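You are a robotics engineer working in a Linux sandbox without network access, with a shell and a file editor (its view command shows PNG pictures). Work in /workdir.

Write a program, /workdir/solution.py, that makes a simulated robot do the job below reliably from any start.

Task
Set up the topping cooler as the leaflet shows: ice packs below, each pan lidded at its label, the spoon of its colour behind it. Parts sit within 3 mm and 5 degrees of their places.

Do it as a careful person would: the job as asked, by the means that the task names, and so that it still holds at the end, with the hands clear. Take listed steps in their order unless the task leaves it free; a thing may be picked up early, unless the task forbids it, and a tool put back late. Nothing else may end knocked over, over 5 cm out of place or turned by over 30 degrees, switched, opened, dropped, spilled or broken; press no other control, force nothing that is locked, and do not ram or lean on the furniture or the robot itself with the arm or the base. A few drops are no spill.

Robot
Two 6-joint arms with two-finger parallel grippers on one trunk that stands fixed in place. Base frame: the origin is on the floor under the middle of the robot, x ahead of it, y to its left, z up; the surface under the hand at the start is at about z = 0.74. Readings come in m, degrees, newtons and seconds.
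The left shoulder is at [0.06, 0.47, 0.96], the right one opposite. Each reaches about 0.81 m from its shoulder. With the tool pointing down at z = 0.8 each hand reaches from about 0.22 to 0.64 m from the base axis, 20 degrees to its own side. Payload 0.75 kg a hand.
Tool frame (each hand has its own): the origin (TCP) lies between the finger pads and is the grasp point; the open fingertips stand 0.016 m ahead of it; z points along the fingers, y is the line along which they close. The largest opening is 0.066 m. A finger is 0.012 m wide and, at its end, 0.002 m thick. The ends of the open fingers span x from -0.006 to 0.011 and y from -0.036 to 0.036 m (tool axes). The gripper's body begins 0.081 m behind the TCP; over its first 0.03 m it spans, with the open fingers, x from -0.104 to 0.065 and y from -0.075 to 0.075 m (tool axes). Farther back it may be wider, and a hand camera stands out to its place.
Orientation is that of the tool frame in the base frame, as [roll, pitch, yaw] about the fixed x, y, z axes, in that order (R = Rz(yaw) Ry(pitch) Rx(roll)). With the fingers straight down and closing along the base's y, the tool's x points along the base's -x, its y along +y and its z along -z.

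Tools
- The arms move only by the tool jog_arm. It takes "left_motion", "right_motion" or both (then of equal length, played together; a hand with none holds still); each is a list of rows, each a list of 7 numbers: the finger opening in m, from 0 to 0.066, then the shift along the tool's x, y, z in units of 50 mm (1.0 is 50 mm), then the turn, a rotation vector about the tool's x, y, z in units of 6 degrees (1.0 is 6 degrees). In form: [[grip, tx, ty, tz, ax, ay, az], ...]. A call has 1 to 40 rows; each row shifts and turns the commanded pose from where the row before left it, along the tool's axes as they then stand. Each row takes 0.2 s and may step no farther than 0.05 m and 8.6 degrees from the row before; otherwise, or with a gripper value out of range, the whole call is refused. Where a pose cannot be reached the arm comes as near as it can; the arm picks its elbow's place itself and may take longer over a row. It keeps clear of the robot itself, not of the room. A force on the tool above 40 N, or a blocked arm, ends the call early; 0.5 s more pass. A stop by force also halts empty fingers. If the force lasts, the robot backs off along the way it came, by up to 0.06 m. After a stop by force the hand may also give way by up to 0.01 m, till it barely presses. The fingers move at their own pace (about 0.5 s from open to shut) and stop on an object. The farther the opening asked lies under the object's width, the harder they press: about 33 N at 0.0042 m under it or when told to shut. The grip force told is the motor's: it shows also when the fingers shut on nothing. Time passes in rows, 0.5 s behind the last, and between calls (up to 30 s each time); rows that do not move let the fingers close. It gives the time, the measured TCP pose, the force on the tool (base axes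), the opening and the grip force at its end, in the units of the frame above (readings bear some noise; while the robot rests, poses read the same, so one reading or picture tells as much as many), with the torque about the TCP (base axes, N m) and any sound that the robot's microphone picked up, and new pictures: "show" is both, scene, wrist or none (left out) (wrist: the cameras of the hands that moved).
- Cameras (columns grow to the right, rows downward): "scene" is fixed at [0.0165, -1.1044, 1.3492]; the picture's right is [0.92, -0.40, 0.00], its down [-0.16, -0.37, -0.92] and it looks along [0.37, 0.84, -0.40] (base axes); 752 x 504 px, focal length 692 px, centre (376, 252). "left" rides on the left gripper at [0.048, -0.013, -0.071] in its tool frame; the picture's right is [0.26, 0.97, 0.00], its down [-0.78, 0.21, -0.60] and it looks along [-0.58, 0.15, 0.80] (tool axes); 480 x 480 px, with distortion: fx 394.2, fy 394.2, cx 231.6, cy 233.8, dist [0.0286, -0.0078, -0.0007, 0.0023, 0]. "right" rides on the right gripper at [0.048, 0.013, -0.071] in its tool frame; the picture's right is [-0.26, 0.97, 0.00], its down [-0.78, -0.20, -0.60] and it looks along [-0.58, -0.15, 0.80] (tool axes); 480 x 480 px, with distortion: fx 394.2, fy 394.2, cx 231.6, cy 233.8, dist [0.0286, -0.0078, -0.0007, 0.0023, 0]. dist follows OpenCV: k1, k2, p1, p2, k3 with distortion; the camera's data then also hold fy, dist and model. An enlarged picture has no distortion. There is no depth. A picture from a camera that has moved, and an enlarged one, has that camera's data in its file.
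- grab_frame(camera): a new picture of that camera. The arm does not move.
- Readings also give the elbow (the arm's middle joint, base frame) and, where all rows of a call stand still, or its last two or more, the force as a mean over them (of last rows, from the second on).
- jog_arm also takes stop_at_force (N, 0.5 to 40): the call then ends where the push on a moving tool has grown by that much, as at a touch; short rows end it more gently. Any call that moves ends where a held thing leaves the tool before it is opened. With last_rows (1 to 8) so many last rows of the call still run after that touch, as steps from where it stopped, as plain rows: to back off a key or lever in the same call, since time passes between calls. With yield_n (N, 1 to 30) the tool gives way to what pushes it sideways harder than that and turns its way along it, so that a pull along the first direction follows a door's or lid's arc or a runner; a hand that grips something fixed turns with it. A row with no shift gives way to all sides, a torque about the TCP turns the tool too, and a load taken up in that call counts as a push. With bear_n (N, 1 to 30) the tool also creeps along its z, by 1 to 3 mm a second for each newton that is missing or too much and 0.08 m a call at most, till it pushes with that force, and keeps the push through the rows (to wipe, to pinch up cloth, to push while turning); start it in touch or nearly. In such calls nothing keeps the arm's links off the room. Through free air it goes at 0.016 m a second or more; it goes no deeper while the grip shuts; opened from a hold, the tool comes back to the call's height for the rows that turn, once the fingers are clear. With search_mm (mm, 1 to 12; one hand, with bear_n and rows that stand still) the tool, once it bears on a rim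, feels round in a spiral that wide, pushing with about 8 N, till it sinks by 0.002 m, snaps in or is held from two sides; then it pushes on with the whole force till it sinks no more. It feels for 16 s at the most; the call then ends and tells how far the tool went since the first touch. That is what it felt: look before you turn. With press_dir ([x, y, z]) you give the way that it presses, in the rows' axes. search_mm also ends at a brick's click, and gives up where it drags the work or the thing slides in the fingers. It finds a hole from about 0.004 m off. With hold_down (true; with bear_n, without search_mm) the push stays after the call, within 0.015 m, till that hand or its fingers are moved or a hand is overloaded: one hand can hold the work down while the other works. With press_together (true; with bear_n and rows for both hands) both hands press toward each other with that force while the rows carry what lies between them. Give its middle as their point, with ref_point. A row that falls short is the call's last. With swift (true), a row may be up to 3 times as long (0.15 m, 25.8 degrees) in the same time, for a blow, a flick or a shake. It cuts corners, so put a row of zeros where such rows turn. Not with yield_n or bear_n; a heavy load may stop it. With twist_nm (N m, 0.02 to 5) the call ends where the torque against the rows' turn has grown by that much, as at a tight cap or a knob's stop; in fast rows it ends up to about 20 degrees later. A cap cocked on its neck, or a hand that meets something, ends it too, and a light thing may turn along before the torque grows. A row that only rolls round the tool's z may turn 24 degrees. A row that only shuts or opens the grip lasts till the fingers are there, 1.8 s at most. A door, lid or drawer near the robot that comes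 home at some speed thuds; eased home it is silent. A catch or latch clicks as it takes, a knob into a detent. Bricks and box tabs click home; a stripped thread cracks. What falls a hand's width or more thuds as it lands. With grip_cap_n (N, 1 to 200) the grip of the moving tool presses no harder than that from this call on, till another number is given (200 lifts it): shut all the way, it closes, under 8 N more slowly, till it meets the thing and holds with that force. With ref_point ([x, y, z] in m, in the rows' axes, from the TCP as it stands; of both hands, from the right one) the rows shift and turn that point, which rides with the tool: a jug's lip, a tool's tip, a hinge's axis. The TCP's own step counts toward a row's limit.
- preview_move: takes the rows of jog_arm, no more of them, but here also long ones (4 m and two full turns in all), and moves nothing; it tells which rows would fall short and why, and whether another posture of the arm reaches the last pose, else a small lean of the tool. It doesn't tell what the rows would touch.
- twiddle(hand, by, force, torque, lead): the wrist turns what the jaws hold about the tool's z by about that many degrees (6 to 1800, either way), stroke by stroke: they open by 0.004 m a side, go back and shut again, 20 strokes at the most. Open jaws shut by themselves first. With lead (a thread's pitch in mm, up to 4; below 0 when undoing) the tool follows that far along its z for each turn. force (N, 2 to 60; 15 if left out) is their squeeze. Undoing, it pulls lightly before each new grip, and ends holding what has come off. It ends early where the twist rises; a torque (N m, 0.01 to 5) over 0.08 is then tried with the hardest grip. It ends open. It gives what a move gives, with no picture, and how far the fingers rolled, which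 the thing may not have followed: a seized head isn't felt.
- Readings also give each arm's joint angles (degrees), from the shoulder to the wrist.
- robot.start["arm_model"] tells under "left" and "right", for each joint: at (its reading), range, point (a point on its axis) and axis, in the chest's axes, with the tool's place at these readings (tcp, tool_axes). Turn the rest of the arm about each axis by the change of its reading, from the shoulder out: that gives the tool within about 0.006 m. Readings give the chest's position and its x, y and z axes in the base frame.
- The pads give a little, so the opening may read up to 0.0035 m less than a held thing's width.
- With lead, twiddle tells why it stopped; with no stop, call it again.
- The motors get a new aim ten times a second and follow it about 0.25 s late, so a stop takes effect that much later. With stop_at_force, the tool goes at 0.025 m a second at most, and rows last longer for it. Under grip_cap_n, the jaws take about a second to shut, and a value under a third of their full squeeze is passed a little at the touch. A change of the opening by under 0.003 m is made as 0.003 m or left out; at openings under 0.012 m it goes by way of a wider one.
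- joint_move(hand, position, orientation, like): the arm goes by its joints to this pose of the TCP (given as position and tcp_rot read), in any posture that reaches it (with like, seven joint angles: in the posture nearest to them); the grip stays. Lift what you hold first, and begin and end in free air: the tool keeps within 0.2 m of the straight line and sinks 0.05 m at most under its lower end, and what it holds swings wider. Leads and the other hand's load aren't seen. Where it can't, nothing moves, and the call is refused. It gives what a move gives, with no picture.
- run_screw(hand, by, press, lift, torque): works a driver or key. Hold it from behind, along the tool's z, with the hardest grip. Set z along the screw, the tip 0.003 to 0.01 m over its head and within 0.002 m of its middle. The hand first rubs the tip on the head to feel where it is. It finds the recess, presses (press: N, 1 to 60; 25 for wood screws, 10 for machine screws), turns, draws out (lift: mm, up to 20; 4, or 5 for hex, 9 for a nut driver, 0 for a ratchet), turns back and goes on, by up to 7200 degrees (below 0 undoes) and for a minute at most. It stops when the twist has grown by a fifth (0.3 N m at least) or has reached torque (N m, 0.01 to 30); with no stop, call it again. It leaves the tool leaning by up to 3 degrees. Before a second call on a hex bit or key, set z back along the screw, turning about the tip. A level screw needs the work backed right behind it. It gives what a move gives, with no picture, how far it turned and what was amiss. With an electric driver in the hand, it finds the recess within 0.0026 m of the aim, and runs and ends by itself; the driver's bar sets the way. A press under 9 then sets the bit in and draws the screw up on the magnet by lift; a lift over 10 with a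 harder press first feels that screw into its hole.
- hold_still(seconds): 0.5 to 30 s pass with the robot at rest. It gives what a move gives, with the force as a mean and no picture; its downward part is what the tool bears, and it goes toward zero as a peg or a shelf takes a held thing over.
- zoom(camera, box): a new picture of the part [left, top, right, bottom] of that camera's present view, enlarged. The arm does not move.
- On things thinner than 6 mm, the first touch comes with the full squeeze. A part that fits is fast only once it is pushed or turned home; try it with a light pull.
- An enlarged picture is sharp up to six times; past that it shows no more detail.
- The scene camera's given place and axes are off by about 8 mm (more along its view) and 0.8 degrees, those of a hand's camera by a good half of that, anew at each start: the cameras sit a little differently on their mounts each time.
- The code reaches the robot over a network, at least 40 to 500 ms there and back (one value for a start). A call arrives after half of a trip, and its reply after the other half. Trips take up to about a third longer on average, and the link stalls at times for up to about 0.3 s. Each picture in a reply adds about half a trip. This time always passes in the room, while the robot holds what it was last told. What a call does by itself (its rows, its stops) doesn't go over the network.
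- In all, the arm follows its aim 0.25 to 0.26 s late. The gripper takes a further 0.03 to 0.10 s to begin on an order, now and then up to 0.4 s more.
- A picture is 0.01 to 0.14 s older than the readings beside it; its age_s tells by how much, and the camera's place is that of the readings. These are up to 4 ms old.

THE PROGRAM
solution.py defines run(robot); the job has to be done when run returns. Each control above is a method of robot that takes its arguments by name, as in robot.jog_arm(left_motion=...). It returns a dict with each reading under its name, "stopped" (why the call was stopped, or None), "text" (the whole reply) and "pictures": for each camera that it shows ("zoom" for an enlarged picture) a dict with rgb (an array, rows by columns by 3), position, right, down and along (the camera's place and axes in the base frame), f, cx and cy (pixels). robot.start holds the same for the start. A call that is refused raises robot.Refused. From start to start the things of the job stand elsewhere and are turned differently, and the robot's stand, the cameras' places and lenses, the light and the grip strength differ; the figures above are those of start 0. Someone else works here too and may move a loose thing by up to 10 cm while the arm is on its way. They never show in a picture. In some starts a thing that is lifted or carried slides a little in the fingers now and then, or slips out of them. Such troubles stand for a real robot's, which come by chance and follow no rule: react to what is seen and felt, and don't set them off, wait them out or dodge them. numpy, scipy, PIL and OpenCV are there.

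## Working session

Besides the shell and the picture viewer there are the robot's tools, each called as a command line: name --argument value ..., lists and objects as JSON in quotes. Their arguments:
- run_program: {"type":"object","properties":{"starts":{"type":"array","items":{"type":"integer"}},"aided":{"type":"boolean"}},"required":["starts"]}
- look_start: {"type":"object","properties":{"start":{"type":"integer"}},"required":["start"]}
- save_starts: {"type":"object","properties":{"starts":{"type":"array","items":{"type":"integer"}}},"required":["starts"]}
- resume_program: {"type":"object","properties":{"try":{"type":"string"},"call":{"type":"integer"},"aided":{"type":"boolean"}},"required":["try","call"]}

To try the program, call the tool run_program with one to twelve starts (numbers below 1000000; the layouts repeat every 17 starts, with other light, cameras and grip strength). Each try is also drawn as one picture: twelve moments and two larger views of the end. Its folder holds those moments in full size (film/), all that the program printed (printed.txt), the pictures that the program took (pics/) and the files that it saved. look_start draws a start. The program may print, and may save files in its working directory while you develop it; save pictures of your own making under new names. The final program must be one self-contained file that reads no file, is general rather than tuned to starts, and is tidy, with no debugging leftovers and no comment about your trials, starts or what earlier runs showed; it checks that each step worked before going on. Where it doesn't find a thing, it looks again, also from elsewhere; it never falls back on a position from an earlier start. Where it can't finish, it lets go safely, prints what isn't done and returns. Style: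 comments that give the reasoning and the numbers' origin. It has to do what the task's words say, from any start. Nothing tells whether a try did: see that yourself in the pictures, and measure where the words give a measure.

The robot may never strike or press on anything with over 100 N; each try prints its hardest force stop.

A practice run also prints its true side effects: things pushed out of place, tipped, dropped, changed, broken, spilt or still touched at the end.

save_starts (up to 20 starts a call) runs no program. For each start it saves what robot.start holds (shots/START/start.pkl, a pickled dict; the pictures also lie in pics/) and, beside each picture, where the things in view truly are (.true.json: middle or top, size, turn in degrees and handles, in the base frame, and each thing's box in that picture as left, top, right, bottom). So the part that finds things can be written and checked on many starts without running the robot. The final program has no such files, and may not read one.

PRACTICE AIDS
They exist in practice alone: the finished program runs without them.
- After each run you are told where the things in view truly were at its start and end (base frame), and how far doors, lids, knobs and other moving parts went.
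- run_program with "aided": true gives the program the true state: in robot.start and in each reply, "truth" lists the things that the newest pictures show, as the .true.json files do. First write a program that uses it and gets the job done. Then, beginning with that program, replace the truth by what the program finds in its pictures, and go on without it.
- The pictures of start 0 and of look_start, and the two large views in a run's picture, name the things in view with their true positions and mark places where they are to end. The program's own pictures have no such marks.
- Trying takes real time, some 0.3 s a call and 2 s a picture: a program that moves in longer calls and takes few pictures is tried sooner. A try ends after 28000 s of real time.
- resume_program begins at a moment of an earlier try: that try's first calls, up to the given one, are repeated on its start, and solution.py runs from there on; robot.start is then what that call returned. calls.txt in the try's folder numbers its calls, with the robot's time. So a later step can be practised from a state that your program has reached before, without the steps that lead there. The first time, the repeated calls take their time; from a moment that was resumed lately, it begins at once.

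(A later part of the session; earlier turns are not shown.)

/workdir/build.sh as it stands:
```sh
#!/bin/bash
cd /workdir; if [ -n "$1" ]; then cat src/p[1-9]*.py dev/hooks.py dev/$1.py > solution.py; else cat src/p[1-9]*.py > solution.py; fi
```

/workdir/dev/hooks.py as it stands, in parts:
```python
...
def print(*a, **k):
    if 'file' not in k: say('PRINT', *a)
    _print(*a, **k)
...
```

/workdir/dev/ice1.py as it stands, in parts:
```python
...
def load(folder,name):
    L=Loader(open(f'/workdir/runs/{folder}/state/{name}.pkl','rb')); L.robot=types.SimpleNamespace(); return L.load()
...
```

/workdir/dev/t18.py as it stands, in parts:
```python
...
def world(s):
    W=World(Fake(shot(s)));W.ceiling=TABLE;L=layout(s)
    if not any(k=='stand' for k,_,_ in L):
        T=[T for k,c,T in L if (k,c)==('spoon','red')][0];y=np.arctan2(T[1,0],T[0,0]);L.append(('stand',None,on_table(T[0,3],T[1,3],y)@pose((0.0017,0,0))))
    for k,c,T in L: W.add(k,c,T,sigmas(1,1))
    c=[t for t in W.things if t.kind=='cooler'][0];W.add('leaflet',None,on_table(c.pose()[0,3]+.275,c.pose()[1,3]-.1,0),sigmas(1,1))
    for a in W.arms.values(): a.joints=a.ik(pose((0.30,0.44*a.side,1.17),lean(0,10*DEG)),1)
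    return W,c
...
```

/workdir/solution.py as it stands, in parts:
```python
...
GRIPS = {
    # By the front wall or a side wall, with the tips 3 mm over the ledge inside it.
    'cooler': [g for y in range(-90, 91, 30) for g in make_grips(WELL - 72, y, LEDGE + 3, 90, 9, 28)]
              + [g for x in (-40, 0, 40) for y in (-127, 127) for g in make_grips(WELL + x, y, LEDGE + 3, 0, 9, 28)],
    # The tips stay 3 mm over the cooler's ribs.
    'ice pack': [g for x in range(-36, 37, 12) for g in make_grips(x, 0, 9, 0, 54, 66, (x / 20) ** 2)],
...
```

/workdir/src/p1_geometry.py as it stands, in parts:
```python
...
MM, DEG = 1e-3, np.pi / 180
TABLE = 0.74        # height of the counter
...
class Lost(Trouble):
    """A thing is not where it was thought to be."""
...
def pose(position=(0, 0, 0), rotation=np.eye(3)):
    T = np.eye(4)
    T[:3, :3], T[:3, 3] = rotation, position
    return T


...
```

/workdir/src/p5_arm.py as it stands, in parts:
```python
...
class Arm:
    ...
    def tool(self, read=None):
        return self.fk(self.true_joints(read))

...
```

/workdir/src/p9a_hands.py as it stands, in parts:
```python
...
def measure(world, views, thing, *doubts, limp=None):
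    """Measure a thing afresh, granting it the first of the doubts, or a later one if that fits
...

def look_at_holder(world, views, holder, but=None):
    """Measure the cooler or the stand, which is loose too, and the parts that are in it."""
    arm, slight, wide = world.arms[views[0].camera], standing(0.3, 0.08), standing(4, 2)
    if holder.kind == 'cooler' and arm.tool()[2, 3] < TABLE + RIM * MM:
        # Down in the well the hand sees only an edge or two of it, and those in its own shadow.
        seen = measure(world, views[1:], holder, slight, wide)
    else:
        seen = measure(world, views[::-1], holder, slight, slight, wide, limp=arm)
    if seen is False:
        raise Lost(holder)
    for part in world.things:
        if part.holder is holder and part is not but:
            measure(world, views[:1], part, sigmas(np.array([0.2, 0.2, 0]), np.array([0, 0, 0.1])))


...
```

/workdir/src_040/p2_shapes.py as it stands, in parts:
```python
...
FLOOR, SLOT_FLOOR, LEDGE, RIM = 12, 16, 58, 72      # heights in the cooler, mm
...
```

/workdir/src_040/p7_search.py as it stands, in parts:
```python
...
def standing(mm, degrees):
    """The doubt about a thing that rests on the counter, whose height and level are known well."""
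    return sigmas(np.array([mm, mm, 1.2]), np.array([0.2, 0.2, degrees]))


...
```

```bash
cd /workdir && grep -n "ENTRY\b" -A4 src/p2_shapes.py src/p8_plan.py | head -40; grep -n "^RIM\|RIM,\|LEDGE\b.*=" src/*.py | head; grep -n "def height" -B2 -A6 src/p6_world.py; grep -n "def pan" -A22 src/p2_shapes.py
```

```text
src/p8_plan.py:82:ENTRY = {'ice pack': (66, 10, 2), 'frame': (34, 17, 2), 'pan': (52, 37, 2), 'lid': (26, 9, 3), 'spoon': (74, 60, 1.2)}
src/p8_plan.py-83-
src/p8_plan.py-84-
src/p8_plan.py-85-def releases(kind, seat):
src/p8_plan.py-86-    """(pose, cost) at which a part may be let go so that it ends on its seat, cheapest first.
--
src/p8_plan.py:212:                found += self.best(self.stances(T, grips, ENTRY[self.thing.kind][0] * MM, cost), False)
src/p8_plan.py-213-        return found
src/p8_plan.py-214-
src/p8_plan.py-215-    def pair(self, takes, gives, final):
src/p8_plan.py-216-        """The cheapest leg with one hand and grip.  A pan must stay level on it, and no part
src/p2_shapes.py:8:FLOOR, SLOT_FLOOR, LEDGE, RIM = 12, 16, 58, 72      # heights in the cooler, mm
src/p2_shapes.py:72:    s.ring(WELL, 0, 76, 131, RIM, cut=8, sides='xyY', tint=DARK)
src/p2_shapes.py:73:    s.ring(WELL, 0, 76, 131, RIM, cut=8, sides='xyY', show='crease', tint=LIGHT)
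src/p2_shapes.py:74:    s.ring(WELL, 0, 68, 123, RIM, out=-1, cut=6, tint=LIGHT)
src/p2_shapes.py:76:    s.ring(WELL, 0, 60, 115, LEDGE, out=-1, cut=8, show='both', tint=LIGHT)
src/p2_shapes.py:79:    s.ring(SLOTS, 0, 14, 110, RIM, sides='XyY', cut=2, tint=DARK)
src/p2_shapes.py:82:        s.ring(SLOTS, y, 6.6, 14.6, RIM, out=-1, show='both', tint=LIGHT)
25-        return [self.estimate] + (self.holder.unknowns() if self.holder else [])
26-
27:    def height(self):
28-        """That of its middle, in the holder's axes."""
29-        return apply(self.estimate.value, self.shape.middle)[2]
30-
31-    def in_hand(self):
32-        return isinstance(self.holder, Arm)
33-
```

```bash
cd /workdir && python3 - <<'E'
p='src/p9a_hands.py'; s=open(p).read()
old=s[s.index('def look_at_holder('):s.index('    if seen is False:\n        raise Lost(holder)')]
new='''def hemmed_in(arm):
    """Is the hand down in the cooler's well, or a pan that it holds about to enter?  Its camera then
    sees only an edge or two of the cooler, which are easily taken for their neighbours."""
    if arm.load and arm.load.kind == 'pan':
        return arm.load.pose()[2, 3] < TABLE + (RIM + 6) * MM
    return arm.tool()[2, 3] < TABLE + LEDGE * MM


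def look_at_holder(world, views, holder, but=None):
    """Measure the cooler or the stand, which is loose too, and the parts that are in it."""
    arm, slight, wide = world.arms[views[0].camera], standing(0.3, 0.08), standing(4, 2)
    if holder.kind == 'cooler' and hemmed_in(arm):
        seen = measure(world, views[1:], holder, slight, wide)
    else:
        seen = measure(world, views[::-1], holder, slight, slight, wide, limp=arm)
'''
s=s.replace(old,new); open(p,'w').write(s)
E
grep -n "^LOOK\|^NEAR\|LOOK, NEAR\|NEAR =" src/*.py; diff <(cat src_040/p[1-9]*.py) <(cat src/p[1-9]*.py)
```

```text
src/p7_search.py:6:LOOKS = {'cooler': ('dark', 36), 'leaflet': ('pale', 3), 'frame': ('pale', 10), 'stand': ('pale', 30),
src/p8_plan.py:11:LOOK, NEAR = 0.055, 0.024               # heights over a grip for the first and the last look
96a97,102
> def adjoint(T):
>     """The matrix that takes a small shift and turn from the axes of T to those that T is given in."""
>     R, p = T[:3, :3], T[:3, 3]
>     return np.block([[R, np.cross(p, R.T).T], [np.zeros((3, 3)), R]])
> 
> 
409,410c415
<         R, p = about[:3, :3], about[:3, 3]
<         A = np.block([[R, np.cross(p, R.T).T], [np.zeros((3, 3)), R]])
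---
>         A = adjoint(about)
654a660
>     SCATTER = np.diag(sigmas(0.2, 0.04) ** 2)       # between a reading and a picture's pose, at rest
662,663c668,670
<         self.joints, self.skins = None, {}
<         self.sense, self.bias, self.fix = np.zeros((3, 6))
---
>         self.read, self.joints, self.skins = None, None, {}
>         self.sense, self.bias = np.zeros((2, 6))
>         self.fix, self.fix_cov = np.zeros(12), np.diag(np.r_[sigmas(1.5, 0.15), sigmas(1, 0.15)] ** 2)
666c673
<         self.given_mount = inv(self.read_pose(robot.start)) @ camera_pose(robot.start['pictures'][name])
---
>         self.given_mount = inv(self.read) @ camera_pose(robot.start['pictures'][name])
750,753d756
<     def read_pose(self, reply):
<         R = Rotation.from_euler('xyz', reply[self.name + '_tcp_rot'], degrees=True).as_matrix()
<         return pose(reply[self.name + '_position'], R)
< 
757c760,762
<         joints = self.refined(self.read_pose(reply), rough) + self.fix
---
>         R = Rotation.from_euler('xyz', reply[self.name + '_tcp_rot'], degrees=True).as_matrix()
>         self.read = pose(reply[self.name + '_position'], R)
>         joints = self.refined(self.read @ twist(self.leverage() @ self.fix), rough)
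761a767,770
>     def leverage(self):
>         """How a small shift and turn of the base, and one of the tool, move the read pose."""
>         return np.c_[adjoint(inv(self.read)), np.eye(6)]
> 
763,767c772,779
<         """A picture's pose differs from the readings by a fraction of a mm.  Things are measured
<         from the pictures, so the readings are brought in line with the latest."""
<         joints = self.refined(camera_pose(picture) @ inv(self.given_mount), self.joints)
<         self.fix = np.clip(self.fix + joints - self.joints, -0.3 * DEG, 0.3 * DEG)
<         self.joints = joints
---
>         """The pose that comes with a picture is up to 3 mm off the read one, as if base and tool
>         were a little displaced.  Things are measured from the pictures, so that displacement is
>         learnt (as fix) and added to the readings."""
>         T, J = camera_pose(picture) @ inv(self.given_mount), self.leverage()
>         gain = self.fix_cov @ J.T @ np.linalg.inv(J @ self.fix_cov @ J.T + self.SCATTER)
>         self.fix = self.fix + gain @ (between(self.read, T) - J @ self.fix)
>         self.fix_cov = self.fix_cov - gain @ J @ self.fix_cov
>         self.joints = self.refined(T, self.joints)
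868a881
>         self.lowest = -np.inf       # the least height that its seat leaves it
875a889,892
>     def height(self):
>         """That of its middle, in the holder's axes."""
>         return apply(self.estimate.value, self.shape.middle)[2]
> 
920a938
>         thing.lowest = -np.inf
1651c1669,1672
<     for roll, yaw in itertools.product((0, 8, -8), (0, 12, -12, 24, -24)):
---
>     # Where the fingers, 10 mm wide, cannot straddle the part, they would catch a corner and upset it.
>     yaws = [yaw for yaw in (0, 12, -12, 24, -24)
>             if grip.width + 10 * MM * abs(np.sin(yaw * DEG)) < grip.opening * np.cos(yaw * DEG)]
>     for roll, yaw in itertools.product((0, 8, -8), yaws):
1920c1941
<         if any(fit.support > SUPPORT[thing.kind] for fit in fits):
---
>         if any(fit.support > SUPPORT[thing.kind] for fit in fits) and thing.height() > thing.lowest:
1938a1960,1967
> def hemmed_in(arm):
>     """Is the hand down in the cooler's well, or a pan that it holds about to enter?  Its camera then
>     sees only an edge or two of the cooler, which are easily taken for their neighbours."""
>     if arm.load and arm.load.kind == 'pan':
>         return arm.load.pose()[2, 3] < TABLE + (RIM + 6) * MM
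>     return arm.tool()[2, 3] < TABLE + LEDGE * MM
> 
> 
1941,1942c1970,1975
<     doubts = standing(0.3, 0.08), standing(0.3, 0.08), standing(4, 2)
<     if measure(world, views[::-1], holder, *doubts, limp=world.arms[views[0].camera]) is False:
---
>     arm, slight, wide = world.arms[views[0].camera], standing(0.3, 0.08), standing(4, 2)
>     if holder.kind == 'cooler' and hemmed_in(arm):
>         seen = measure(world, views[1:], holder, slight, wide)
>     else:
>         seen = measure(world, views[::-1], holder, slight, slight, wide, limp=arm)
>     if seen is False:
2167a2201,2202
>     if cooler:      # a fit that sinks it by more than the cameras' error has taken the wrong edges
>         thing.lowest = thing.height() - 2 * MM
2195a2231
>         self.limits = {}                    # for each seated part: how many mm off it may get before it is redone
2399a2436,2449
>     def crowding(self, place):
>         """What the loose parts beside the cooler would cost to take, with it at that place and, as
>         a pull is not exact, 5 mm closer to them.  A part that no hand gets at outweighs any spoon."""
>         cost = 0
>         for thing in self.seats:
>             toward = (thing.pose() - self.cooler.pose())[:3, 3] * (1, 1, 0)
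>             if np.linalg.norm(toward) < 2 * RADIUS:
>                 planner = Planner(self.world, thing, [])
>                 stances = planner.stances(thing.pose(), planner.grips, LOOK)
>                 for closer, most in ((0, 100), (5 * MM, 10)):
>                     planner.obstacles = [(self.cooler.shape, inv(shifted(place, closer * unit(toward))))]
>                     cost += min([most] + [s.cost + s.grip.cost for s in planner.best(stances, True, 5)])
>         return cost
> 
2404c2454
<         bound = self.awkwardness(C)
---
>         bound, crowded = self.awkwardness(C), self.crowding(C)
2410a2461,2462
>                     cost += max(self.crowding(C @ twist(move)) - crowded, 0)
>                 if cost < bound:
2436c2488,2489
<             if np.linalg.norm(move[:2]) < 9 * MM and abs(move[5]) < 6 * DEG and self.awkwardness(cooler.pose()) < enough:
---
>             if (np.linalg.norm(move[:2]) < 9 * MM and abs(move[5]) < 6 * DEG and self.awkwardness(cooler.pose()) < enough
>                     and self.crowding(cooler.pose()) < self.crowding(place) + 10):
2481a2535
>                 self.limits[thing] = min(limit + 0.5, LIMIT)    # one look differs from the next by less
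2527c2581,2582
<         return [thing for thing in self.unfinished() if thing not in covered or thing.holder is not self.cooler]
---
>         return [thing for thing in self.seats if thing.holder is not self.cooler
>                 or not (thing in covered or self.seated(thing, self.limits.get(thing, LIMIT)))]
```

```bash
cd /workdir && ./build.sh && python3 - <<'E'
import numpy as np
exec(open('solution.py').read())
import inspect as I
for k in ('ice pack','frame'):
    try:
        gs=GRIPS[k]
        print(k,sorted({round(g.tool[2,3]*1000,1) for g in gs}))
    except Exception as e: print(k,e)
E
python3 -m pyflakes solution.py 2>/dev/null; rm -rf src_043; cp -r src src_043; cp solution.py dev/final_043.py; cat dev/chk40.py
```

```text
ice pack [np.float64(19.4), np.float64(21.4), np.float64(23.0), np.float64(23.3), np.float64(24.2), np.float64(24.8), np.float64(25.0), np.float64(25.2), np.float64(25.9), np.float64(26.0), np.float64(26.5)]
frame [np.float64(13.9), np.float64(15.9), np.float64(17.5), np.float64(17.8), np.float64(18.7), np.float64(19.3), np.float64(19.5), np.float64(19.7), np.float64(20.4), np.float64(20.5), np.float64(21.0)]
import numpy as np
from scipy.optimize import least_squares
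# frame, pans r b br, lids r b br, spoons r b br: x y yaw (mm, degrees); the cooler if it was not drawn nearer
D={112:"530 -30 -90 530 49 -90 530 -30 90 531 -108 -90 531 49 -90 530 -30 -90 531 -108 -89 622 50 -90 622 -29 -90 622 -109 -90",
113:"516 31 90 517 110 -91 517 31 -90 515 -49 -91 517 110 -91 516 31 90 516 -49 -91 609 107 -91 608 30 -91 608 -49 -91",
114:"530 121 90 530 200 -90 529 121 -90 529 41 -90 529 200 -90 530 120 -90 528 40 90 622 199 -90 622 120 -90 622 42 -90",
115:"508 88 75 529 164 -105 509 88 -105 488 10 -105 529 165 -105 510 88 -105 488 11 -105 618 140 -105 597 64 -106 577 -13 -105",
116:"529 -30 90 531 49 90 530 -30 -90 529 -110 -90 531 50 -90 530 -30 -90 530 -110 90 622 48 -90 622 -30 -90 622 -108 -90",
117:"531 120 -90 530 198 90 531 119 -90 532 40 90 530 198 -90 532 120 90 532 40 90 622 199 -90 622 119 -90 622 42 -90",
118:"527 -34 89 527 46 -91 526 -35 -91 525 -113 -90 528 45 -91 526 -35 -91 525 -113 -90 618 45 -89 618 -34 -90 618 -114 -90",
119:"509 87 -105 529 163 -105 509 87 -105 488 10 -105 529 163 75 508 87 -105 487 10 -105 618 138 -105 598 63 -105 577 -12 -106",
120:"529 -29 -90 530 50 90 531 -28 -90 530 -108 -90 530 50 -90 531 -27 -90 529 -108 -90 622 48 -89 622 -31 -86 622 -110 -90",
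121:"520 59 -82 509 138 -81 519 59 -82 531 -20 -82 508 137 99 520 59 -82 531 -20 -82 599 150 -82 611 73 -82 623 -5 -81",
122:"545 86 71 572 161 -109 546 86 71 519 12 71 572 161 70 546 87 71 519 11 71 658 129 -109 633 56 -109 606 -19 -109",
123:"530 121 90 531 199 -90 530 120 -90 530 41 -90 530 199 90 531 120 -90 530 41 -90 622 199 -90 622 119 -90 622 41 -90"}
still={112:-30,114:120,116:-30,117:120,120:-30,123:120}
N='frame panR panB panBr lidR lidB lidBr spR spB spBr'.split()
P=np.array([(-14,0)]+[(-14,y) for y in (79,0,-79)]*2+[(76,y) for y in (79,0,-79)],float)
def local(p,c):
    a=np.radians(c[2]);return (p-c[:2])@np.array([[np.cos(a),-np.sin(a)],[np.sin(a),np.cos(a)]])
for s,t in D.items():
    A=np.array(t.split(),float).reshape(10,3);Q=P+np.r_[np.zeros(7),np.full(3,2.1)][:,None]*(1,0)
    w=np.array([1,.5,.5,.5,.3,.3,.3,1,1,1])[:,None]
    c=least_squares(lambda c:((local(A[:,:2],c)-Q)*w).ravel(),[*A[0,:2],(A[0,2]+180)%180-90]).x
    out=f'{s} cooler~({c[0]:.1f},{c[1]:.1f},{c[2]:.1f})'
    for name,k in [('fitted',c)]+([('as at start',np.array([544,still[s],0.]))] if s in still else []):
        e=np.linalg.norm(local(A[:,:2],k)-P,axis=1);a=abs((A[:,2]-k[2])%180-90)
        out+=f' | {name}: {N[e.argmax()]} {e.max():.1f} mm, non-spoon {e[:7].max():.1f}, {a.max():.1f} deg'
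    print(out)
```

```bash
cd /workdir && sed -i 's/return arm.tool()\[2, 3\] < TABLE + LEDGE \* MM/return arm.tool()[2, 3] < TABLE + RIM * MM/' src/p9a_hands.py && ./build.sh && rm -rf src_043 && cp -r src src_043 && cp solution.py dev/final_043.py && python3 -c "exec(open('solution.py').read()); print('ok')" && grep -n "def hemmed_in" -A6 solution.py
```

```text
ok
1960:def hemmed_in(arm):
1961-    """Is the hand down in the cooler's well, or a pan that it holds about to enter?  Its camera then
1962-    sees only an edge or two of the cooler, which are easily taken for their neighbours."""
1963-    if arm.load and arm.load.kind == 'pan':
1964-        return arm.load.pose()[2, 3] < TABLE + (RIM + 6) * MM
1965-    return arm.tool()[2, 3] < TABLE + RIM * MM
1966-
```

run_program --starts '[126,127,128,129,130,131,132,133,134,135,136,137]'

```text
start 126: the program ran to its end; ended at 1465 s after 800 calls; force stops 0; side effects: none; picture: runs/043_start126/film.png
truly, at the start (base frame, m): ice pack middle [0.52, 0.226, 0.75], turned 73.0 degrees; ice pack middle [0.608, 0.205, 0.75], turned -90.0 degrees; pan frame middle [0.745, 0.352, 0.746], turned -75.0 degrees; strawberry pan middle [0.412, -0.347, 0.77], turned -117.0 degrees; topping lid middle [0.622, -0.215, 0.753], turned -93.0 degrees; red topping spoon middle [0.557, 0.372, 0.81], turned -79.0 degrees; blueberry pan middle [0.478, -0.223, 0.77], turned -80.0 degrees; topping lid middle [0.692, -0.344, 0.753], turned -89.0 degrees; blue topping spoon middle [0.601, 0.38, 0.81], turned -79.0 degrees; chocolate chip pan middle [0.552, -0.368, 0.77], turned -84.0 degrees; topping lid middle [0.577, -0.474, 0.753], turned -73.0 degrees; brown topping spoon middle [0.512, 0.364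, 0.81], turned -79.0 degrees; spoon drying stand middle [0.552, 0.371, 0.765], turned -79.0 degrees
truly, at the end (base frame, m): pan frame middle [0.546, -0.03, 0.804], turned -76.0 degrees; strawberry pan middle [0.528, 0.046, 0.806], turned -76.0 degrees; topping lid middle [0.547, -0.031, 0.843], turned 104.0 degrees; red topping spoon middle [0.616, 0.069, 0.821], turned -76.0 degrees; blueberry pan middle [0.547, -0.031, 0.806], turned -76.0 degrees; topping lid middle [0.529, 0.045, 0.843], turned -76.0 degrees; blue topping spoon middle [0.636, -0.008, 0.821], turned -75.0 degrees; chocolate chip pan middle [0.566, -0.108, 0.806], turned -76.0 degrees; topping lid middle [0.567, -0.108, 0.843], turned -76.0 degrees; brown topping spoon middle [0.656, -0.085, 0.821], turned -76.0 degrees
the brown pan is not where it was; trying again
the left arm was stopped (row 1 (row 1: the arm is stretched; short by 0.0 m and 3.0 degrees)); trying again
the red spoon is not where it was; trying again

start 127: the program ran to its end; ended at 1504 s after 767 calls; force stops 0; side effects: none; picture: runs/043_start127/film.png
truly, at the start (base frame, m): ice pack middle [0.358, 0.291, 0.75], turned -68.0 degrees; ice pack middle [0.526, 0.28, 0.75], turned -75.0 degrees; pan frame middle [0.724, 0.402, 0.746], turned -3.0 degrees; strawberry pan middle [0.493, -0.377, 0.77], turned -30.0 degrees; topping lid middle [0.64, -0.133, 0.753], turned -86.0 degrees; red topping spoon middle [0.479, 0.442, 0.81], turned -76.0 degrees; blueberry pan middle [0.506, -0.137, 0.77], turned -71.0 degrees; topping lid middle [0.645, -0.222, 0.753], turned -89.0 degrees; blue topping spoon middle [0.523, 0.453, 0.81], turned -76.0 degrees; chocolate chip pan middle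 [0.473, -0.247, 0.77], turned -71.0 degrees; topping lid middle [0.634, -0.358, 0.753], turned -69.0 degrees; brown topping spoon middle [0.436, 0.431, 0.81], turned -76.0 degrees; topping cooler middle [0.544, 0.07, 0.776], turned -90.0 degrees; spoon drying stand middle [0.475, 0.441, 0.765], turned -76.0 degrees
truly, at the end (base frame, m): pan frame middle [0.511, 0.053, 0.804], turned -89.0 degrees; strawberry pan middle [0.51, 0.131, 0.806], turned -89.0 degrees; topping lid middle [0.511, 0.054, 0.843], turned -89.0 degrees; red topping spoon middle [0.603, 0.132, 0.821], turned -89.0 degrees; blueberry pan middle [0.511, 0.054, 0.806], turned 91.0 degrees; topping lid middle [0.51, 0.131, 0.843], turned -89.0 degrees; blue topping spoon middle [0.604, 0.053, 0.821], turned -89.0 degrees; chocolate chip pan middle [0.512, -0.026, 0.806], turned 91.0 degrees; topping lid middle [0.512, -0.026, 0.843], turned -89.0 degrees; brown topping spoon middle [0.605, -0.026, 0.821], turned -89.0 degrees; spoon drying stand middle [0.475, 0.441, 0.765], turned -76.0 degrees

start 128: the program ran to its end; ended at 1493 s after 765 calls; force stops 0; side effects: none; picture: runs/043_start128/film.png
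truly, at the start (base frame, m): ice pack middle [0.389, 0.155, 0.75], turned -96.0 degrees; ice pack middle [0.561, 0.294, 0.75], turned -143.0 degrees; pan frame middle [0.753, 0.326, 0.746], turned -94.0 degrees; strawberry pan middle [0.461, -0.413, 0.77], turned -103.0 degrees; topping lid middle [0.617, -0.183, 0.753], turned 91.0 degrees; red topping spoon middle [0.484, 0.405, 0.81], turned -83.0 degrees; blueberry pan middle [0.475, -0.185, 0.77], turned -67.0 degrees; topping lid middle [0.654, -0.268, 0.753], turned -90.0 degrees; blue topping spoon middle [0.528, 0.41, 0.81], turned -83.0 degrees; chocolate chip pan middle [0.487, -0.299, 0.77], turned -98.0 degrees; topping lid middle [0.766, -0.365, 0.753], turned -77.0 degrees; brown topping spoon middle [0.439, 0.399, 0.81], turned -83.0 degrees; topping cooler middle [0.544, 0.02, 0.776], turned -90.0 degrees; spoon drying stand middle [0.479, 0.404, 0.765], turned -83.0 degrees
truly, at the end (base frame, m): pan frame middle [0.51, 0.027, 0.804], turned -101.0 degrees; strawberry pan middle [0.525, 0.105, 0.806], turned -101.0 degrees; topping lid middle [0.494, -0.051, 0.843], turned 79.0 degrees; red topping spoon middle [0.615, 0.087, 0.821], turned -101.0 degrees; blueberry pan middle [0.51, 0.028, 0.806], turned 79.0 degrees; topping lid middle [0.509, 0.029, 0.843], turned -101.0 degrees; blue topping spoon middle [0.6, 0.01, 0.821], turned -101.0 degrees; chocolate chip pan middle [0.494, -0.051, 0.806], turned -101.0 degrees; topping lid middle [0.525, 0.105, 0.843], turned -101.0 degrees; brown topping spoon middle [0.584, -0.069, 0.821], turned -101.0 degrees; spoon drying stand middle [0.478, 0.404, 0.765], turned -83.0 degrees
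the blue pan is not where it was; trying again

start 129: the program ran to its end; ended at 1171 s after 662 calls; force stops 0; side effects: none; picture: runs/043_start129/film.png
truly, at the start (base frame, m): ice pack middle [0.357, 0.192, 0.75], turned -58.0 degrees; ice pack middle [0.557, 0.188, 0.75], turned -82.0 degrees; pan frame middle [0.753, 0.325, 0.746], turned -92.0 degrees; strawberry pan middle [0.492, -0.441, 0.77], turned 62.0 degrees; topping lid middle [0.586, -0.219, 0.753], turned -94.0 degrees; red topping spoon middle [0.491, 0.335, 0.81], turned -98.0 degrees; blueberry pan middle [0.44, -0.244, 0.77], turned -86.0 degrees; topping lid middle [0.625, -0.314, 0.753], turned -89.0 degrees; blue topping spoon middle [0.535, 0.329, 0.81], turned -98.0 degrees; chocolate chip pan middle [0.472, -0.343, 0.77], turned -90.0 degrees; topping lid middle [0.686, -0.417, 0.753], turned -115.0 degrees; brown topping spoon middle [0.446, 0.342, 0.81], turned -98.0 degrees; topping cooler middle [0.544, -0.03, 0.776], turned -90.0 degrees; spoon drying stand middle [0.487, 0.336, 0.765], turned -98.0 degrees
truly, at the end (base frame, m): pan frame middle [0.53, -0.031, 0.804], turned -90.0 degrees; strawberry pan middle [0.529, 0.048, 0.806], turned -90.0 degrees; topping lid middle [0.528, -0.11, 0.843], turned -90.0 degrees; red topping spoon middle [0.622, 0.048, 0.821], turned -90.0 degrees; blueberry pan middle [0.53, -0.03, 0.806], turned 90.0 degrees; topping lid middle [0.529, -0.03, 0.843], turned -90.0 degrees; blue topping spoon middle [0.622, -0.031, 0.821], turned -90.0 degrees; chocolate chip pan middle [0.529, -0.11, 0.806], turned -90.0 degrees; topping lid middle [0.53, 0.047, 0.843], turned -90.0 degrees; brown topping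 spoon middle [0.621, -0.109, 0.821], turned -90.0 degrees; spoon drying stand middle [0.485, 0.337, 0.765], turned -99.0 degrees

start 130: the program ran to its end; ended at 1603 s after 887 calls; force stops 0; side effects: none; picture: runs/043_start130/film.png
truly, at the start (base frame, m): ice pack middle [0.439, 0.238, 0.75], turned -60.0 degrees; ice pack middle [0.551, 0.265, 0.75], turned -84.0 degrees; pan frame middle [0.734, 0.376, 0.746], turned -12.0 degrees; strawberry pan middle [0.484, -0.396, 0.77], turned -55.0 degrees; red topping spoon middle [0.467, 0.421, 0.81], turned -97.0 degrees; blueberry pan middle [0.468, -0.198, 0.77], turned -86.0 degrees; topping lid middle [0.628, -0.276, 0.753], turned -83.0 degrees; blue topping spoon middle [0.512, 0.416, 0.81], turned -97.0 degrees; chocolate chip pan middle [0.489, -0.281, 0.77], turned -86.0 degrees; topping lid middle [0.638, -0.42, 0.753], turned 112.0 degrees; brown topping spoon middle [0.423, 0.426, 0.81], turned -97.0 degrees; spoon drying stand middle [0.463, 0.421, 0.765], turned -97.0 degrees
truly, at the end (base frame, m): pan frame middle [0.515, 0.031, 0.804], turned -90.0 degrees; strawberry pan middle [0.515, 0.111, 0.806], turned -90.0 degrees; topping lid middle [0.514, -0.048, 0.843], turned -91.0 degrees; red topping spoon middle [0.608, 0.109, 0.821], turned -90.0 degrees; blueberry pan middle [0.515, 0.031, 0.806], turned -90.0 degrees; topping lid middle [0.515, 0.031, 0.843], turned -90.0 degrees; blue topping spoon middle [0.607, 0.031, 0.821], turned -90.0 degrees; chocolate chip pan middle [0.515, -0.048, 0.806], turned -90.0 degrees; topping lid middle [0.516, 0.111, 0.843], turned -90.0 degrees; brown topping spoon middle [0.607, -0.046, 0.821], turned -90.0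 degrees; spoon drying stand middle [0.462, 0.421, 0.765], turned -97.0 degrees
the lid is not where it was; trying again

start 131: the program ran to its end; ended at 1321 s after 710 calls; force stops 0; side effects: none; picture: runs/043_start131/film.png
truly, at the start (base frame, m): ice pack middle [0.388, 0.263, 0.75], turned -68.0 degrees; ice pack middle [0.498, 0.347, 0.75], turned -76.0 degrees; pan frame middle [0.764, 0.446, 0.746], turned 76.0 degrees; strawberry pan middle [0.424, -0.28, 0.77], turned -115.0 degrees; topping lid middle [0.618, -0.069, 0.753], turned 88.0 degrees; red topping spoon middle [0.453, 0.514, 0.81], turned -69.0 degrees; blueberry pan middle [0.402, -0.082, 0.77], turned -111.0 degrees; topping lid middle [0.633, -0.159, 0.753], turned -100.0 degrees; blue topping spoon middle [0.495, 0.53, 0.81], turned -69.0 degrees; chocolate chip pan middle [0.495, -0.177, 0.77], turned -90.0 degrees; topping lid middle [0.746, -0.284, 0.753], turned -120.0 degrees; brown topping spoon middle [0.411, 0.498, 0.81], turned -69.0 degrees; topping cooler middle [0.544, 0.12, 0.776], turned -90.0 degrees
truly, at the end (base frame, m): pan frame middle [0.53, 0.12, 0.804], turned 90.0 degrees; strawberry pan middle [0.53, 0.199, 0.806], turned -90.0 degrees; topping lid middle [0.53, 0.04, 0.843], turned 90.0 degrees; red topping spoon middle [0.622, 0.199, 0.821], turned -90.0 degrees; blueberry pan middle [0.53, 0.12, 0.806], turned -90.0 degrees; topping lid middle [0.529, 0.12, 0.843], turned -90.0 degrees; blue topping spoon middle [0.622, 0.12, 0.821], turned -90.0 degrees; chocolate chip pan middle [0.531, 0.041, 0.806], turned 90.0 degrees; topping lid middle [0.53, 0.199, 0.843], turned -90.0 degrees; brown topping spoon middle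 [0.622, 0.041, 0.821], turned -89.0 degrees; spoon drying stand middle [0.446, 0.512, 0.765], turned -70.0 degrees
the red pan is not where it was; trying again

start 132: the program ran to its end; ended at 1625 s after 823 calls; force stops 0; side effects: none; picture: runs/043_start132/film.png
truly, at the start (base frame, m): ice pack middle [0.417, 0.304, 0.75], turned -50.0 degrees; ice pack middle [0.546, 0.302, 0.75], turned -77.0 degrees; pan frame middle [0.745, 0.328, 0.746], turned 105.0 degrees; strawberry pan middle [0.522, -0.307, 0.77], turned -96.0 degrees; topping lid middle [0.631, -0.136, 0.753], turned -76.0 degrees; red topping spoon middle [0.538, 0.479, 0.81], turned -56.0 degrees; blueberry pan middle [0.453, -0.137, 0.77], turned -105.0 degrees; topping lid middle [0.64, -0.227, 0.753], turned -90.0 degrees; blue topping spoon middle [0.576, 0.504, 0.81], turned -56.0 degrees; chocolate chip pan middle [0.495, -0.227, 0.77], turned -90.0 degrees; topping lid middle [0.685, -0.367, 0.753], turned -147.0 degrees; brown topping spoon middle [0.501, 0.454, 0.81], turned -56.0 degrees; topping cooler middle [0.544, 0.07, 0.776], turned -90.0 degrees
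truly, at the end (base frame, m): pan frame middle [0.516, 0.09, 0.804], turned 69.0 degrees; strawberry pan middle [0.543, 0.165, 0.806], turned -110.0 degrees; topping lid middle [0.488, 0.017, 0.843], turned -110.0 degrees; red topping spoon middle [0.629, 0.131, 0.821], turned -112.0 degrees; blueberry pan middle [0.516, 0.091, 0.806], turned -111.0 degrees; topping lid middle [0.517, 0.09, 0.843], turned -111.0 degrees; blue topping spoon middle [0.601, 0.057, 0.821], turned -111.0 degrees; chocolate chip pan middle [0.488, 0.017, 0.806], turned 70.0 degrees; topping lid middle [0.543, 0.164, 0.843], turned -111.0 degrees; brown topping spoon middle [0.574, -0.016, 0.821], turned -111.0 degrees
the blue pan has slipped out of the fingers; trying again
the red pan is not where it was; trying again

start 133: the program ran to its end; ended at 3065 s after 2079 calls; force stops 0; side effects: none; picture: runs/043_start133/film.png
truly, at the start (base frame, m): ice pack middle [0.364, 0.153, 0.75], turned -120.0 degrees; ice pack middle [0.537, 0.242, 0.75], turned -95.0 degrees; pan frame middle [0.739, 0.349, 0.746], turned 115.0 degrees; strawberry pan middle [0.369, -0.381, 0.77], turned -143.0 degrees; topping lid middle [0.633, -0.237, 0.753], turned -101.0 degrees; red topping spoon middle [0.483, 0.378, 0.81], turned -124.0 degrees; blueberry pan middle [0.424, -0.239, 0.77], turned -93.0 degrees; topping lid middle [0.633, -0.336, 0.753], turned -97.0 degrees; blue topping spoon middle [0.521, 0.353, 0.81], turned -124.0 degrees; chocolate chip pan middle [0.502, -0.329, 0.77], turned -93.0 degrees; topping lid middle [0.573, -0.459, 0.753], turned -87.0 degrees; brown topping spoon middle [0.446, 0.404, 0.81], turned -124.0 degrees; topping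 cooler middle [0.544, -0.03, 0.776], turned -90.0 degrees
truly, at the end (base frame, m): pan frame middle [0.532, -0.03, 0.804], turned 90.0 degrees; strawberry pan middle [0.531, 0.05, 0.806], turned 90.0 degrees; topping lid middle [0.531, 0.051, 0.843], turned -90.0 degrees; red topping spoon middle [0.622, 0.048, 0.821], turned -90.0 degrees; blueberry pan middle [0.532, -0.031, 0.806], turned -90.0 degrees; topping lid middle [0.531, -0.031, 0.843], turned -90.0 degrees; blue topping spoon middle [0.623, -0.029, 0.821], turned -90.0 degrees; chocolate chip pan middle [0.531, -0.109, 0.806], turned -90.0 degrees; topping lid middle [0.532, -0.109, 0.843], turned 90.0 degrees; brown topping spoon middle [0.623, -0.109, 0.821], turned -90.0 degrees; spoon drying stand middle [0.478, 0.38, 0.765], turned -123.0 degrees
something is in the way of the left hand; trying again
the left arm is at the end of its reach; trying again
the brown spoon is not where it was; trying again
the brown spoon is not where it was; trying again
the lid is not where it was; trying again
Not done, as they are not in their places: red spoon

start 134: the program ran to its end; ended at 1206 s after 703 calls; force stops 0; side effects: none; picture: runs/043_start134/film.png
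truly, at the start (base frame, m): ice pack middle [0.374, 0.29, 0.75], turned -120.0 degrees; ice pack middle [0.485, 0.332, 0.75], turned -107.0 degrees; pan frame middle [0.774, 0.5, 0.746], turned -54.0 degrees; strawberry pan middle [0.352, -0.266, 0.77], turned 105.0 degrees; topping lid middle [0.649, -0.082, 0.753], turned -67.0 degrees; red topping spoon middle [0.484, 0.484, 0.81], turned -77.0 degrees; blueberry pan middle [0.436, -0.07, 0.77], turned -103.0 degrees; topping lid middle [0.664, -0.179, 0.753], turned -90.0 degrees; blue topping spoon middle [0.528, 0.494, 0.81], turned -77.0 degrees; chocolate chip pan middle [0.494, -0.201, 0.77], turned -81.0 degrees; topping lid middle [0.638, -0.307, 0.753], turned 156.0 degrees; brown topping spoon middle [0.441, 0.473, 0.81], turned -77.0 degrees; topping cooler middle [0.544, 0.12, 0.776], turned -90.0 degrees; spoon drying stand middle [0.48, 0.483, 0.765], turned -77.0 degrees
truly, at the end (base frame, m): pan frame middle [0.53, 0.121, 0.804], turned -90.0 degrees; strawberry pan middle [0.53, 0.199, 0.806], turned 90.0 degrees; topping lid middle [0.53, 0.12, 0.843], turned 90.0 degrees; red topping spoon middle [0.622, 0.199, 0.821], turned -90.0 degrees; blueberry pan middle [0.53, 0.12, 0.806], turned -90.0 degrees; topping lid middle [0.53, 0.199, 0.843], turned 90.0 degrees; blue topping spoon middle [0.622, 0.12, 0.821], turned -90.0 degrees; chocolate chip pan middle [0.531, 0.042, 0.806], turned 90.0 degrees; topping lid middle [0.53, 0.042, 0.843], turned 90.0 degrees; brown topping spoon middle [0.622, 0.04, 0.821], turned -90.0 degrees; spoon drying stand middle [0.478, 0.483, 0.765], turned -77.0 degrees
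the red pan is not where it was; trying again

start 135: the program ran to its end; ended at 1120 s after 660 calls; force stops 0; side effects: none; picture: runs/043_start135/film.png
truly, at the start (base frame, m): ice pack middle [0.346, 0.156, 0.75], turned -109.0 degrees; ice pack middle [0.496, 0.196, 0.75], turned -65.0 degrees; pan frame middle [0.756, 0.268, 0.746], turned 155.0 degrees; strawberry pan middle [0.392, -0.456, 0.77], turned 145.0 degrees; topping lid middle [0.633, -0.221, 0.753], turned -76.0 degrees; red topping spoon middle [0.466, 0.349, 0.81], turned -96.0 degrees; blueberry pan middle [0.442, -0.225, 0.77], turned -103.0 degrees; topping lid middle [0.64, -0.327, 0.753], turned -90.0 degrees; blue topping spoon middle [0.51, 0.345, 0.81], turned -96.0 degrees; chocolate chip pan middle [0.471, -0.33, 0.77], turned -84.0 degrees; topping lid middle [0.538, -0.484, 0.753], turned -70.0 degrees; brown topping spoon middle [0.421, 0.354, 0.81], turned -96.0 degrees; topping cooler middle [0.544, -0.03, 0.776], turned -90.0 degrees
truly, at the end (base frame, m): pan frame middle [0.529, -0.03, 0.804], turned 90.0 degrees; strawberry pan middle [0.53, 0.048, 0.806], turned -90.0 degrees; topping lid middle [0.53, -0.029, 0.843], turned -90.0 degrees; red topping spoon middle [0.622, 0.048, 0.821], turned -90.0 degrees; blueberry pan middle [0.531, -0.03, 0.806], turned -90.0 degrees; topping lid middle [0.531, 0.048, 0.843], turned -90.0 degrees; blue topping spoon middle [0.622, -0.03, 0.821], turned -90.0 degrees; chocolate chip pan middle [0.53, -0.108, 0.806], turned -90.0 degrees; topping lid middle [0.529, -0.108, 0.843], turned 90.0 degrees; brown topping spoon middle [0.622, -0.11, 0.821], turned -90.0 degrees; spoon drying stand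 middle [0.46, 0.35, 0.765], turned -96.0 degrees
the right arm is at the end of its reach; trying again

start 136: the program ran to its end; ended at 1504 s after 816 calls; force stops 0; side effects: none; picture: runs/043_start136/film.png
truly, at the start (base frame, m): ice pack middle [0.413, 0.289, 0.75], turned -115.0 degrees; ice pack middle [0.524, 0.303, 0.75], turned -101.0 degrees; pan frame middle [0.727, 0.374, 0.746], turned -99.0 degrees; strawberry pan middle [0.412, -0.36, 0.77], turned -116.0 degrees; topping lid middle [0.616, -0.142, 0.753], turned -77.0 degrees; red topping spoon middle [0.543, 0.416, 0.81], turned -86.0 degrees; blueberry pan middle [0.478, -0.114, 0.77], turned -81.0 degrees; topping lid middle [0.631, -0.239, 0.753], turned -89.0 degrees; blue topping spoon middle [0.588, 0.419, 0.81], turned -86.0 degrees; chocolate chip pan middle [0.408, -0.22, 0.77], turned -97.0 degrees; topping lid middle [0.576, -0.335, 0.753], turned -87.0 degrees; brown topping spoon middle [0.498, 0.413, 0.81], turned -86.0 degrees; spoon drying stand middle [0.539, 0.416, 0.765], turned -86.0 degrees; topping cooler middle [0.544, 0.07, 0.776], turned -90.0 degrees
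truly, at the end (base frame, m): pan frame middle [0.515, 0.09, 0.804], turned -111.0 degrees; strawberry pan middle [0.543, 0.164, 0.806], turned -111.0 degrees; topping lid middle [0.515, 0.09, 0.843], turned -111.0 degrees; red topping spoon middle [0.629, 0.131, 0.821], turned -111.0 degrees; blueberry pan middle [0.515, 0.09, 0.806], turned -110.0 degrees; topping lid middle [0.543, 0.163, 0.843], turned 69.0 degrees; blue topping spoon middle [0.601, 0.057, 0.821], turned -111.0 degrees; chocolate chip pan middle [0.488, 0.014, 0.806], turned 69.0 degrees; topping lid middle [0.488, 0.015, 0.843], turned -110.0 degrees; brown topping spoon middle [0.574, -0.017, 0.821], turned -112.0 degrees; spoon drying stand middle [0.537, 0.415, 0.765], turned -86.0 degrees
the ice pack has slipped out of the fingers; trying again
the brown pan has slipped out of the fingers; trying again
the left arm was stopped (row 14 (row 14: the arm can't take that pose from this posture; short by 0.009 m and 6.0 degrees)); trying again

start 137: the program ran to its end; ended at 1670 s after 895 calls; force stops 0; side effects: none; picture: runs/043_start137/film.png
truly, at the start (base frame, m): ice pack middle [0.362, 0.096, 0.75], turned 37.0 degrees; ice pack middle [0.483, 0.197, 0.75], turned -103.0 degrees; pan frame middle [0.763, 0.309, 0.746], turned 44.0 degrees; strawberry pan middle [0.473, -0.423, 0.77], turned -73.0 degrees; topping lid middle [0.633, -0.228, 0.753], turned -88.0 degrees; red topping spoon middle [0.458, 0.324, 0.81], turned -104.0 degrees; blueberry pan middle [0.5, -0.212, 0.77], turned -92.0 degrees; topping lid middle [0.641, -0.336, 0.753], turned -92.0 degrees; blue topping spoon middle [0.501, 0.313, 0.81], turned -104.0 degrees; chocolate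 chip pan middle [0.477, -0.319, 0.77], turned -89.0 degrees; topping lid middle [0.751, -0.422, 0.753], turned -89.0 degrees; brown topping spoon middle [0.414, 0.335, 0.81], turned -104.0 degrees; topping cooler middle [0.544, -0.03, 0.776], turned -90.0 degrees; spoon drying stand middle [0.453, 0.325, 0.765], turned -104.0 degrees
truly, at the end (base frame, m): pan frame middle [0.511, -0.032, 0.804], turned -90.0 degrees; strawberry pan middle [0.511, 0.047, 0.806], turned 90.0 degrees; topping lid middle [0.512, -0.111, 0.843], turned -90.0 degrees; red topping spoon middle [0.603, 0.046, 0.821], turned -90.0 degrees; blueberry pan middle [0.511, -0.032, 0.806], turned 90.0 degrees; topping lid middle [0.51, -0.032, 0.843], turned -90.0 degrees; blue topping spoon middle [0.603, -0.033, 0.821], turned -90.0 degrees; chocolate chip pan middle [0.513, -0.11, 0.806], turned -90.0 degrees; topping lid middle [0.511, 0.047, 0.843], turned -90.0 degrees; brown topping spoon middle [0.603, -0.112, 0.821], turned -90.0 degrees; spoon drying stand middle [0.45, 0.326, 0.765], turned -104.0 degrees
the ice pack has slipped out of the fingers; trying again
the brown spoon has slipped out of the fingers; trying again
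the left arm was stopped (row 18 (row 18: the arm can't take that pose from this posture; short by 0.012 m and 3.0 degrees)); trying again
```

```bash
cd /workdir && cmp solution.py dev/final_043.py && echo same && cat > dev/chk43.py <<'E'
import numpy as np
from scipy.optimize import least_squares
# frame, pans r b br, lids r b br, spoons r b br: x y yaw (mm, degrees)
D={126:"546 -30 -76 528 46 -76 547 -31 -76 566 -108 -76 529 45 -76 547 -31 104 567 -108 -76 616 69 -76 636 -8 -75 656 -85 -76",
127:"511 53 -89 510 131 -89 511 54 91 512 -26 91 510 131 -89 511 54 -89 512 -26 -89 603 132 -89 604 53 -89 605 -26 -89",
128:"510 27 -101 525 105 -101 510 28 79 494 -51 -101 525 105 -101 509 29 -101 494 -51 79 615 87 -101 600 10 -101 584 -69 -101",
129:"530 -31 -90 529 48 -90 530 -30 90 529 -110 -90 530 47 -90 529 -30 -90 528 -110 -90 622 48 -90 622 -31 -90 621 -109 -90",
130:"515 31 -90 515 111 -90 515 31 -90 515 -48 -90 516 111 -90 515 31 -90 514 -48 -91 608 109 -90 607 31 -90 607 -46 -90",
131:"530 120 90 530 199 -90 530 120 -90 531 41 90 530 199 -90 529 120 -90 530 40 90 622 199 -90 622 120 -90 622 41 -89",
132:"516 90 69 543 165 -110 516 91 -111 488 17 70 543 164 -111 517 90 -111 488 17 -110 629 131 -112 601 57 -111 574 -16 -111",
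133:"532 -30 90 531 50 90 532 -31 -90 531 -109 -90 531 51 -90 531 -31 -90 532 -109 90 622 48 -90 623 -29 -90 623 -109 -90",
134:"530 121 -90 530 199 90 530 120 -90 531 42 90 530 199 90 530 120 90 530 42 90 622 199 -90 622 120 -90 622 40 -90",
135:"529 -30 90 530 48 -90 531 -30 -90 530 -108 -90 531 48 -90 530 -29 -90 529 -108 90 622 48 -90 622 -30 -90 622 -110 -90",
136:"515 90 -111 543 164 -111 515 90 -110 488 14 69 543 163 69 515 90 -111 488 15 -110 629 131 -111 601 57 -111 574 -17 -112",
137:"511 -32 -90 511 47 90 511 -32 90 513 -110 -90 511 47 -90 510 -32 -90 512 -111 -90 603 46 -90 603 -33 -90 603 -112 -90"}
still={129:-30,131:120,133:-30,134:120,135:-30}
E
sed -n '/^N=/,$p' dev/chk40.py >> dev/chk43.py && python3 dev/chk43.py; ls runs/043_start133 | head; ls runs/043_start133/pics | wc -l; cat runs/043_start133/printed.txt; head -5 runs/043_start133/calls.txt
```

```text
same
126 cooler~(560.3,-27.2,14.3) | fitted: spBr 2.6 mm, non-spoon 2.0, 0.7 deg
127 cooler~(525.5,52.7,0.4) | fitted: spBr 2.9 mm, non-spoon 1.5, 0.6 deg
128 cooler~(523.2,24.5,-11.2) | fitted: spB 2.2 mm, non-spoon 1.8, 0.2 deg
129 cooler~(543.6,-30.6,-0.1) | fitted: spB 2.4 mm, non-spoon 1.4, 0.1 deg | as at start: lidBr 2.2 mm, non-spoon 2.2, 0.0 deg
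130 cooler~(529.1,31.4,-0.2) | fitted: spR 2.9 mm, non-spoon 1.0, 0.8 deg
131 cooler~(544.0,119.9,0.1) | fitted: spR 2.1 mm, non-spoon 1.0, 0.9 deg | as at start: spR 2.0 mm, non-spoon 1.0, 1.0 deg
132 cooler~(528.6,85.2,-20.7) | fitted: spBr 2.4 mm, non-spoon 1.5, 1.3 deg
133 cooler~(545.0,-30.1,0.2) | fitted: spB 2.2 mm, non-spoon 2.2, 0.2 deg | as at start: spB 3.2 mm, non-spoon 2.2, 0.0 deg
134 cooler~(544.0,120.2,-0.2) | fitted: spBr 2.5 mm, non-spoon 1.5, 0.2 deg | as at start: spBr 2.2 mm, non-spoon 1.4, 0.0 deg
135 cooler~(543.8,-30.2,-0.2) | fitted: spBr 2.5 mm, non-spoon 1.3, 0.2 deg | as at start: spR 2.2 mm, non-spoon 1.4, 0.0 deg
136 cooler~(528.2,84.5,-20.5) | fitted: spBr 2.4 mm, non-spoon 1.5, 1.5 deg
137 cooler~(525.0,-32.4,-0.2) | fitted: panBr 2.6 mm, non-spoon 2.6, 0.2 deg
calls.txt
film
film.png
pics
printed.txt
solution.py
1270
something is in the way of the left hand; trying again
the left arm is at the end of its reach; trying again
the brown spoon is not where it was; trying again
the brown spoon is not where it was; trying again
the lid is not where it was; trying again
Not done, as they are not in their places: red spoon
1 0.1 s grab_frame
2 2.5 s jog_arm
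3 3.3 s joint_move
4 8.6 s jog_arm
5 8.7 s grab_frame
```

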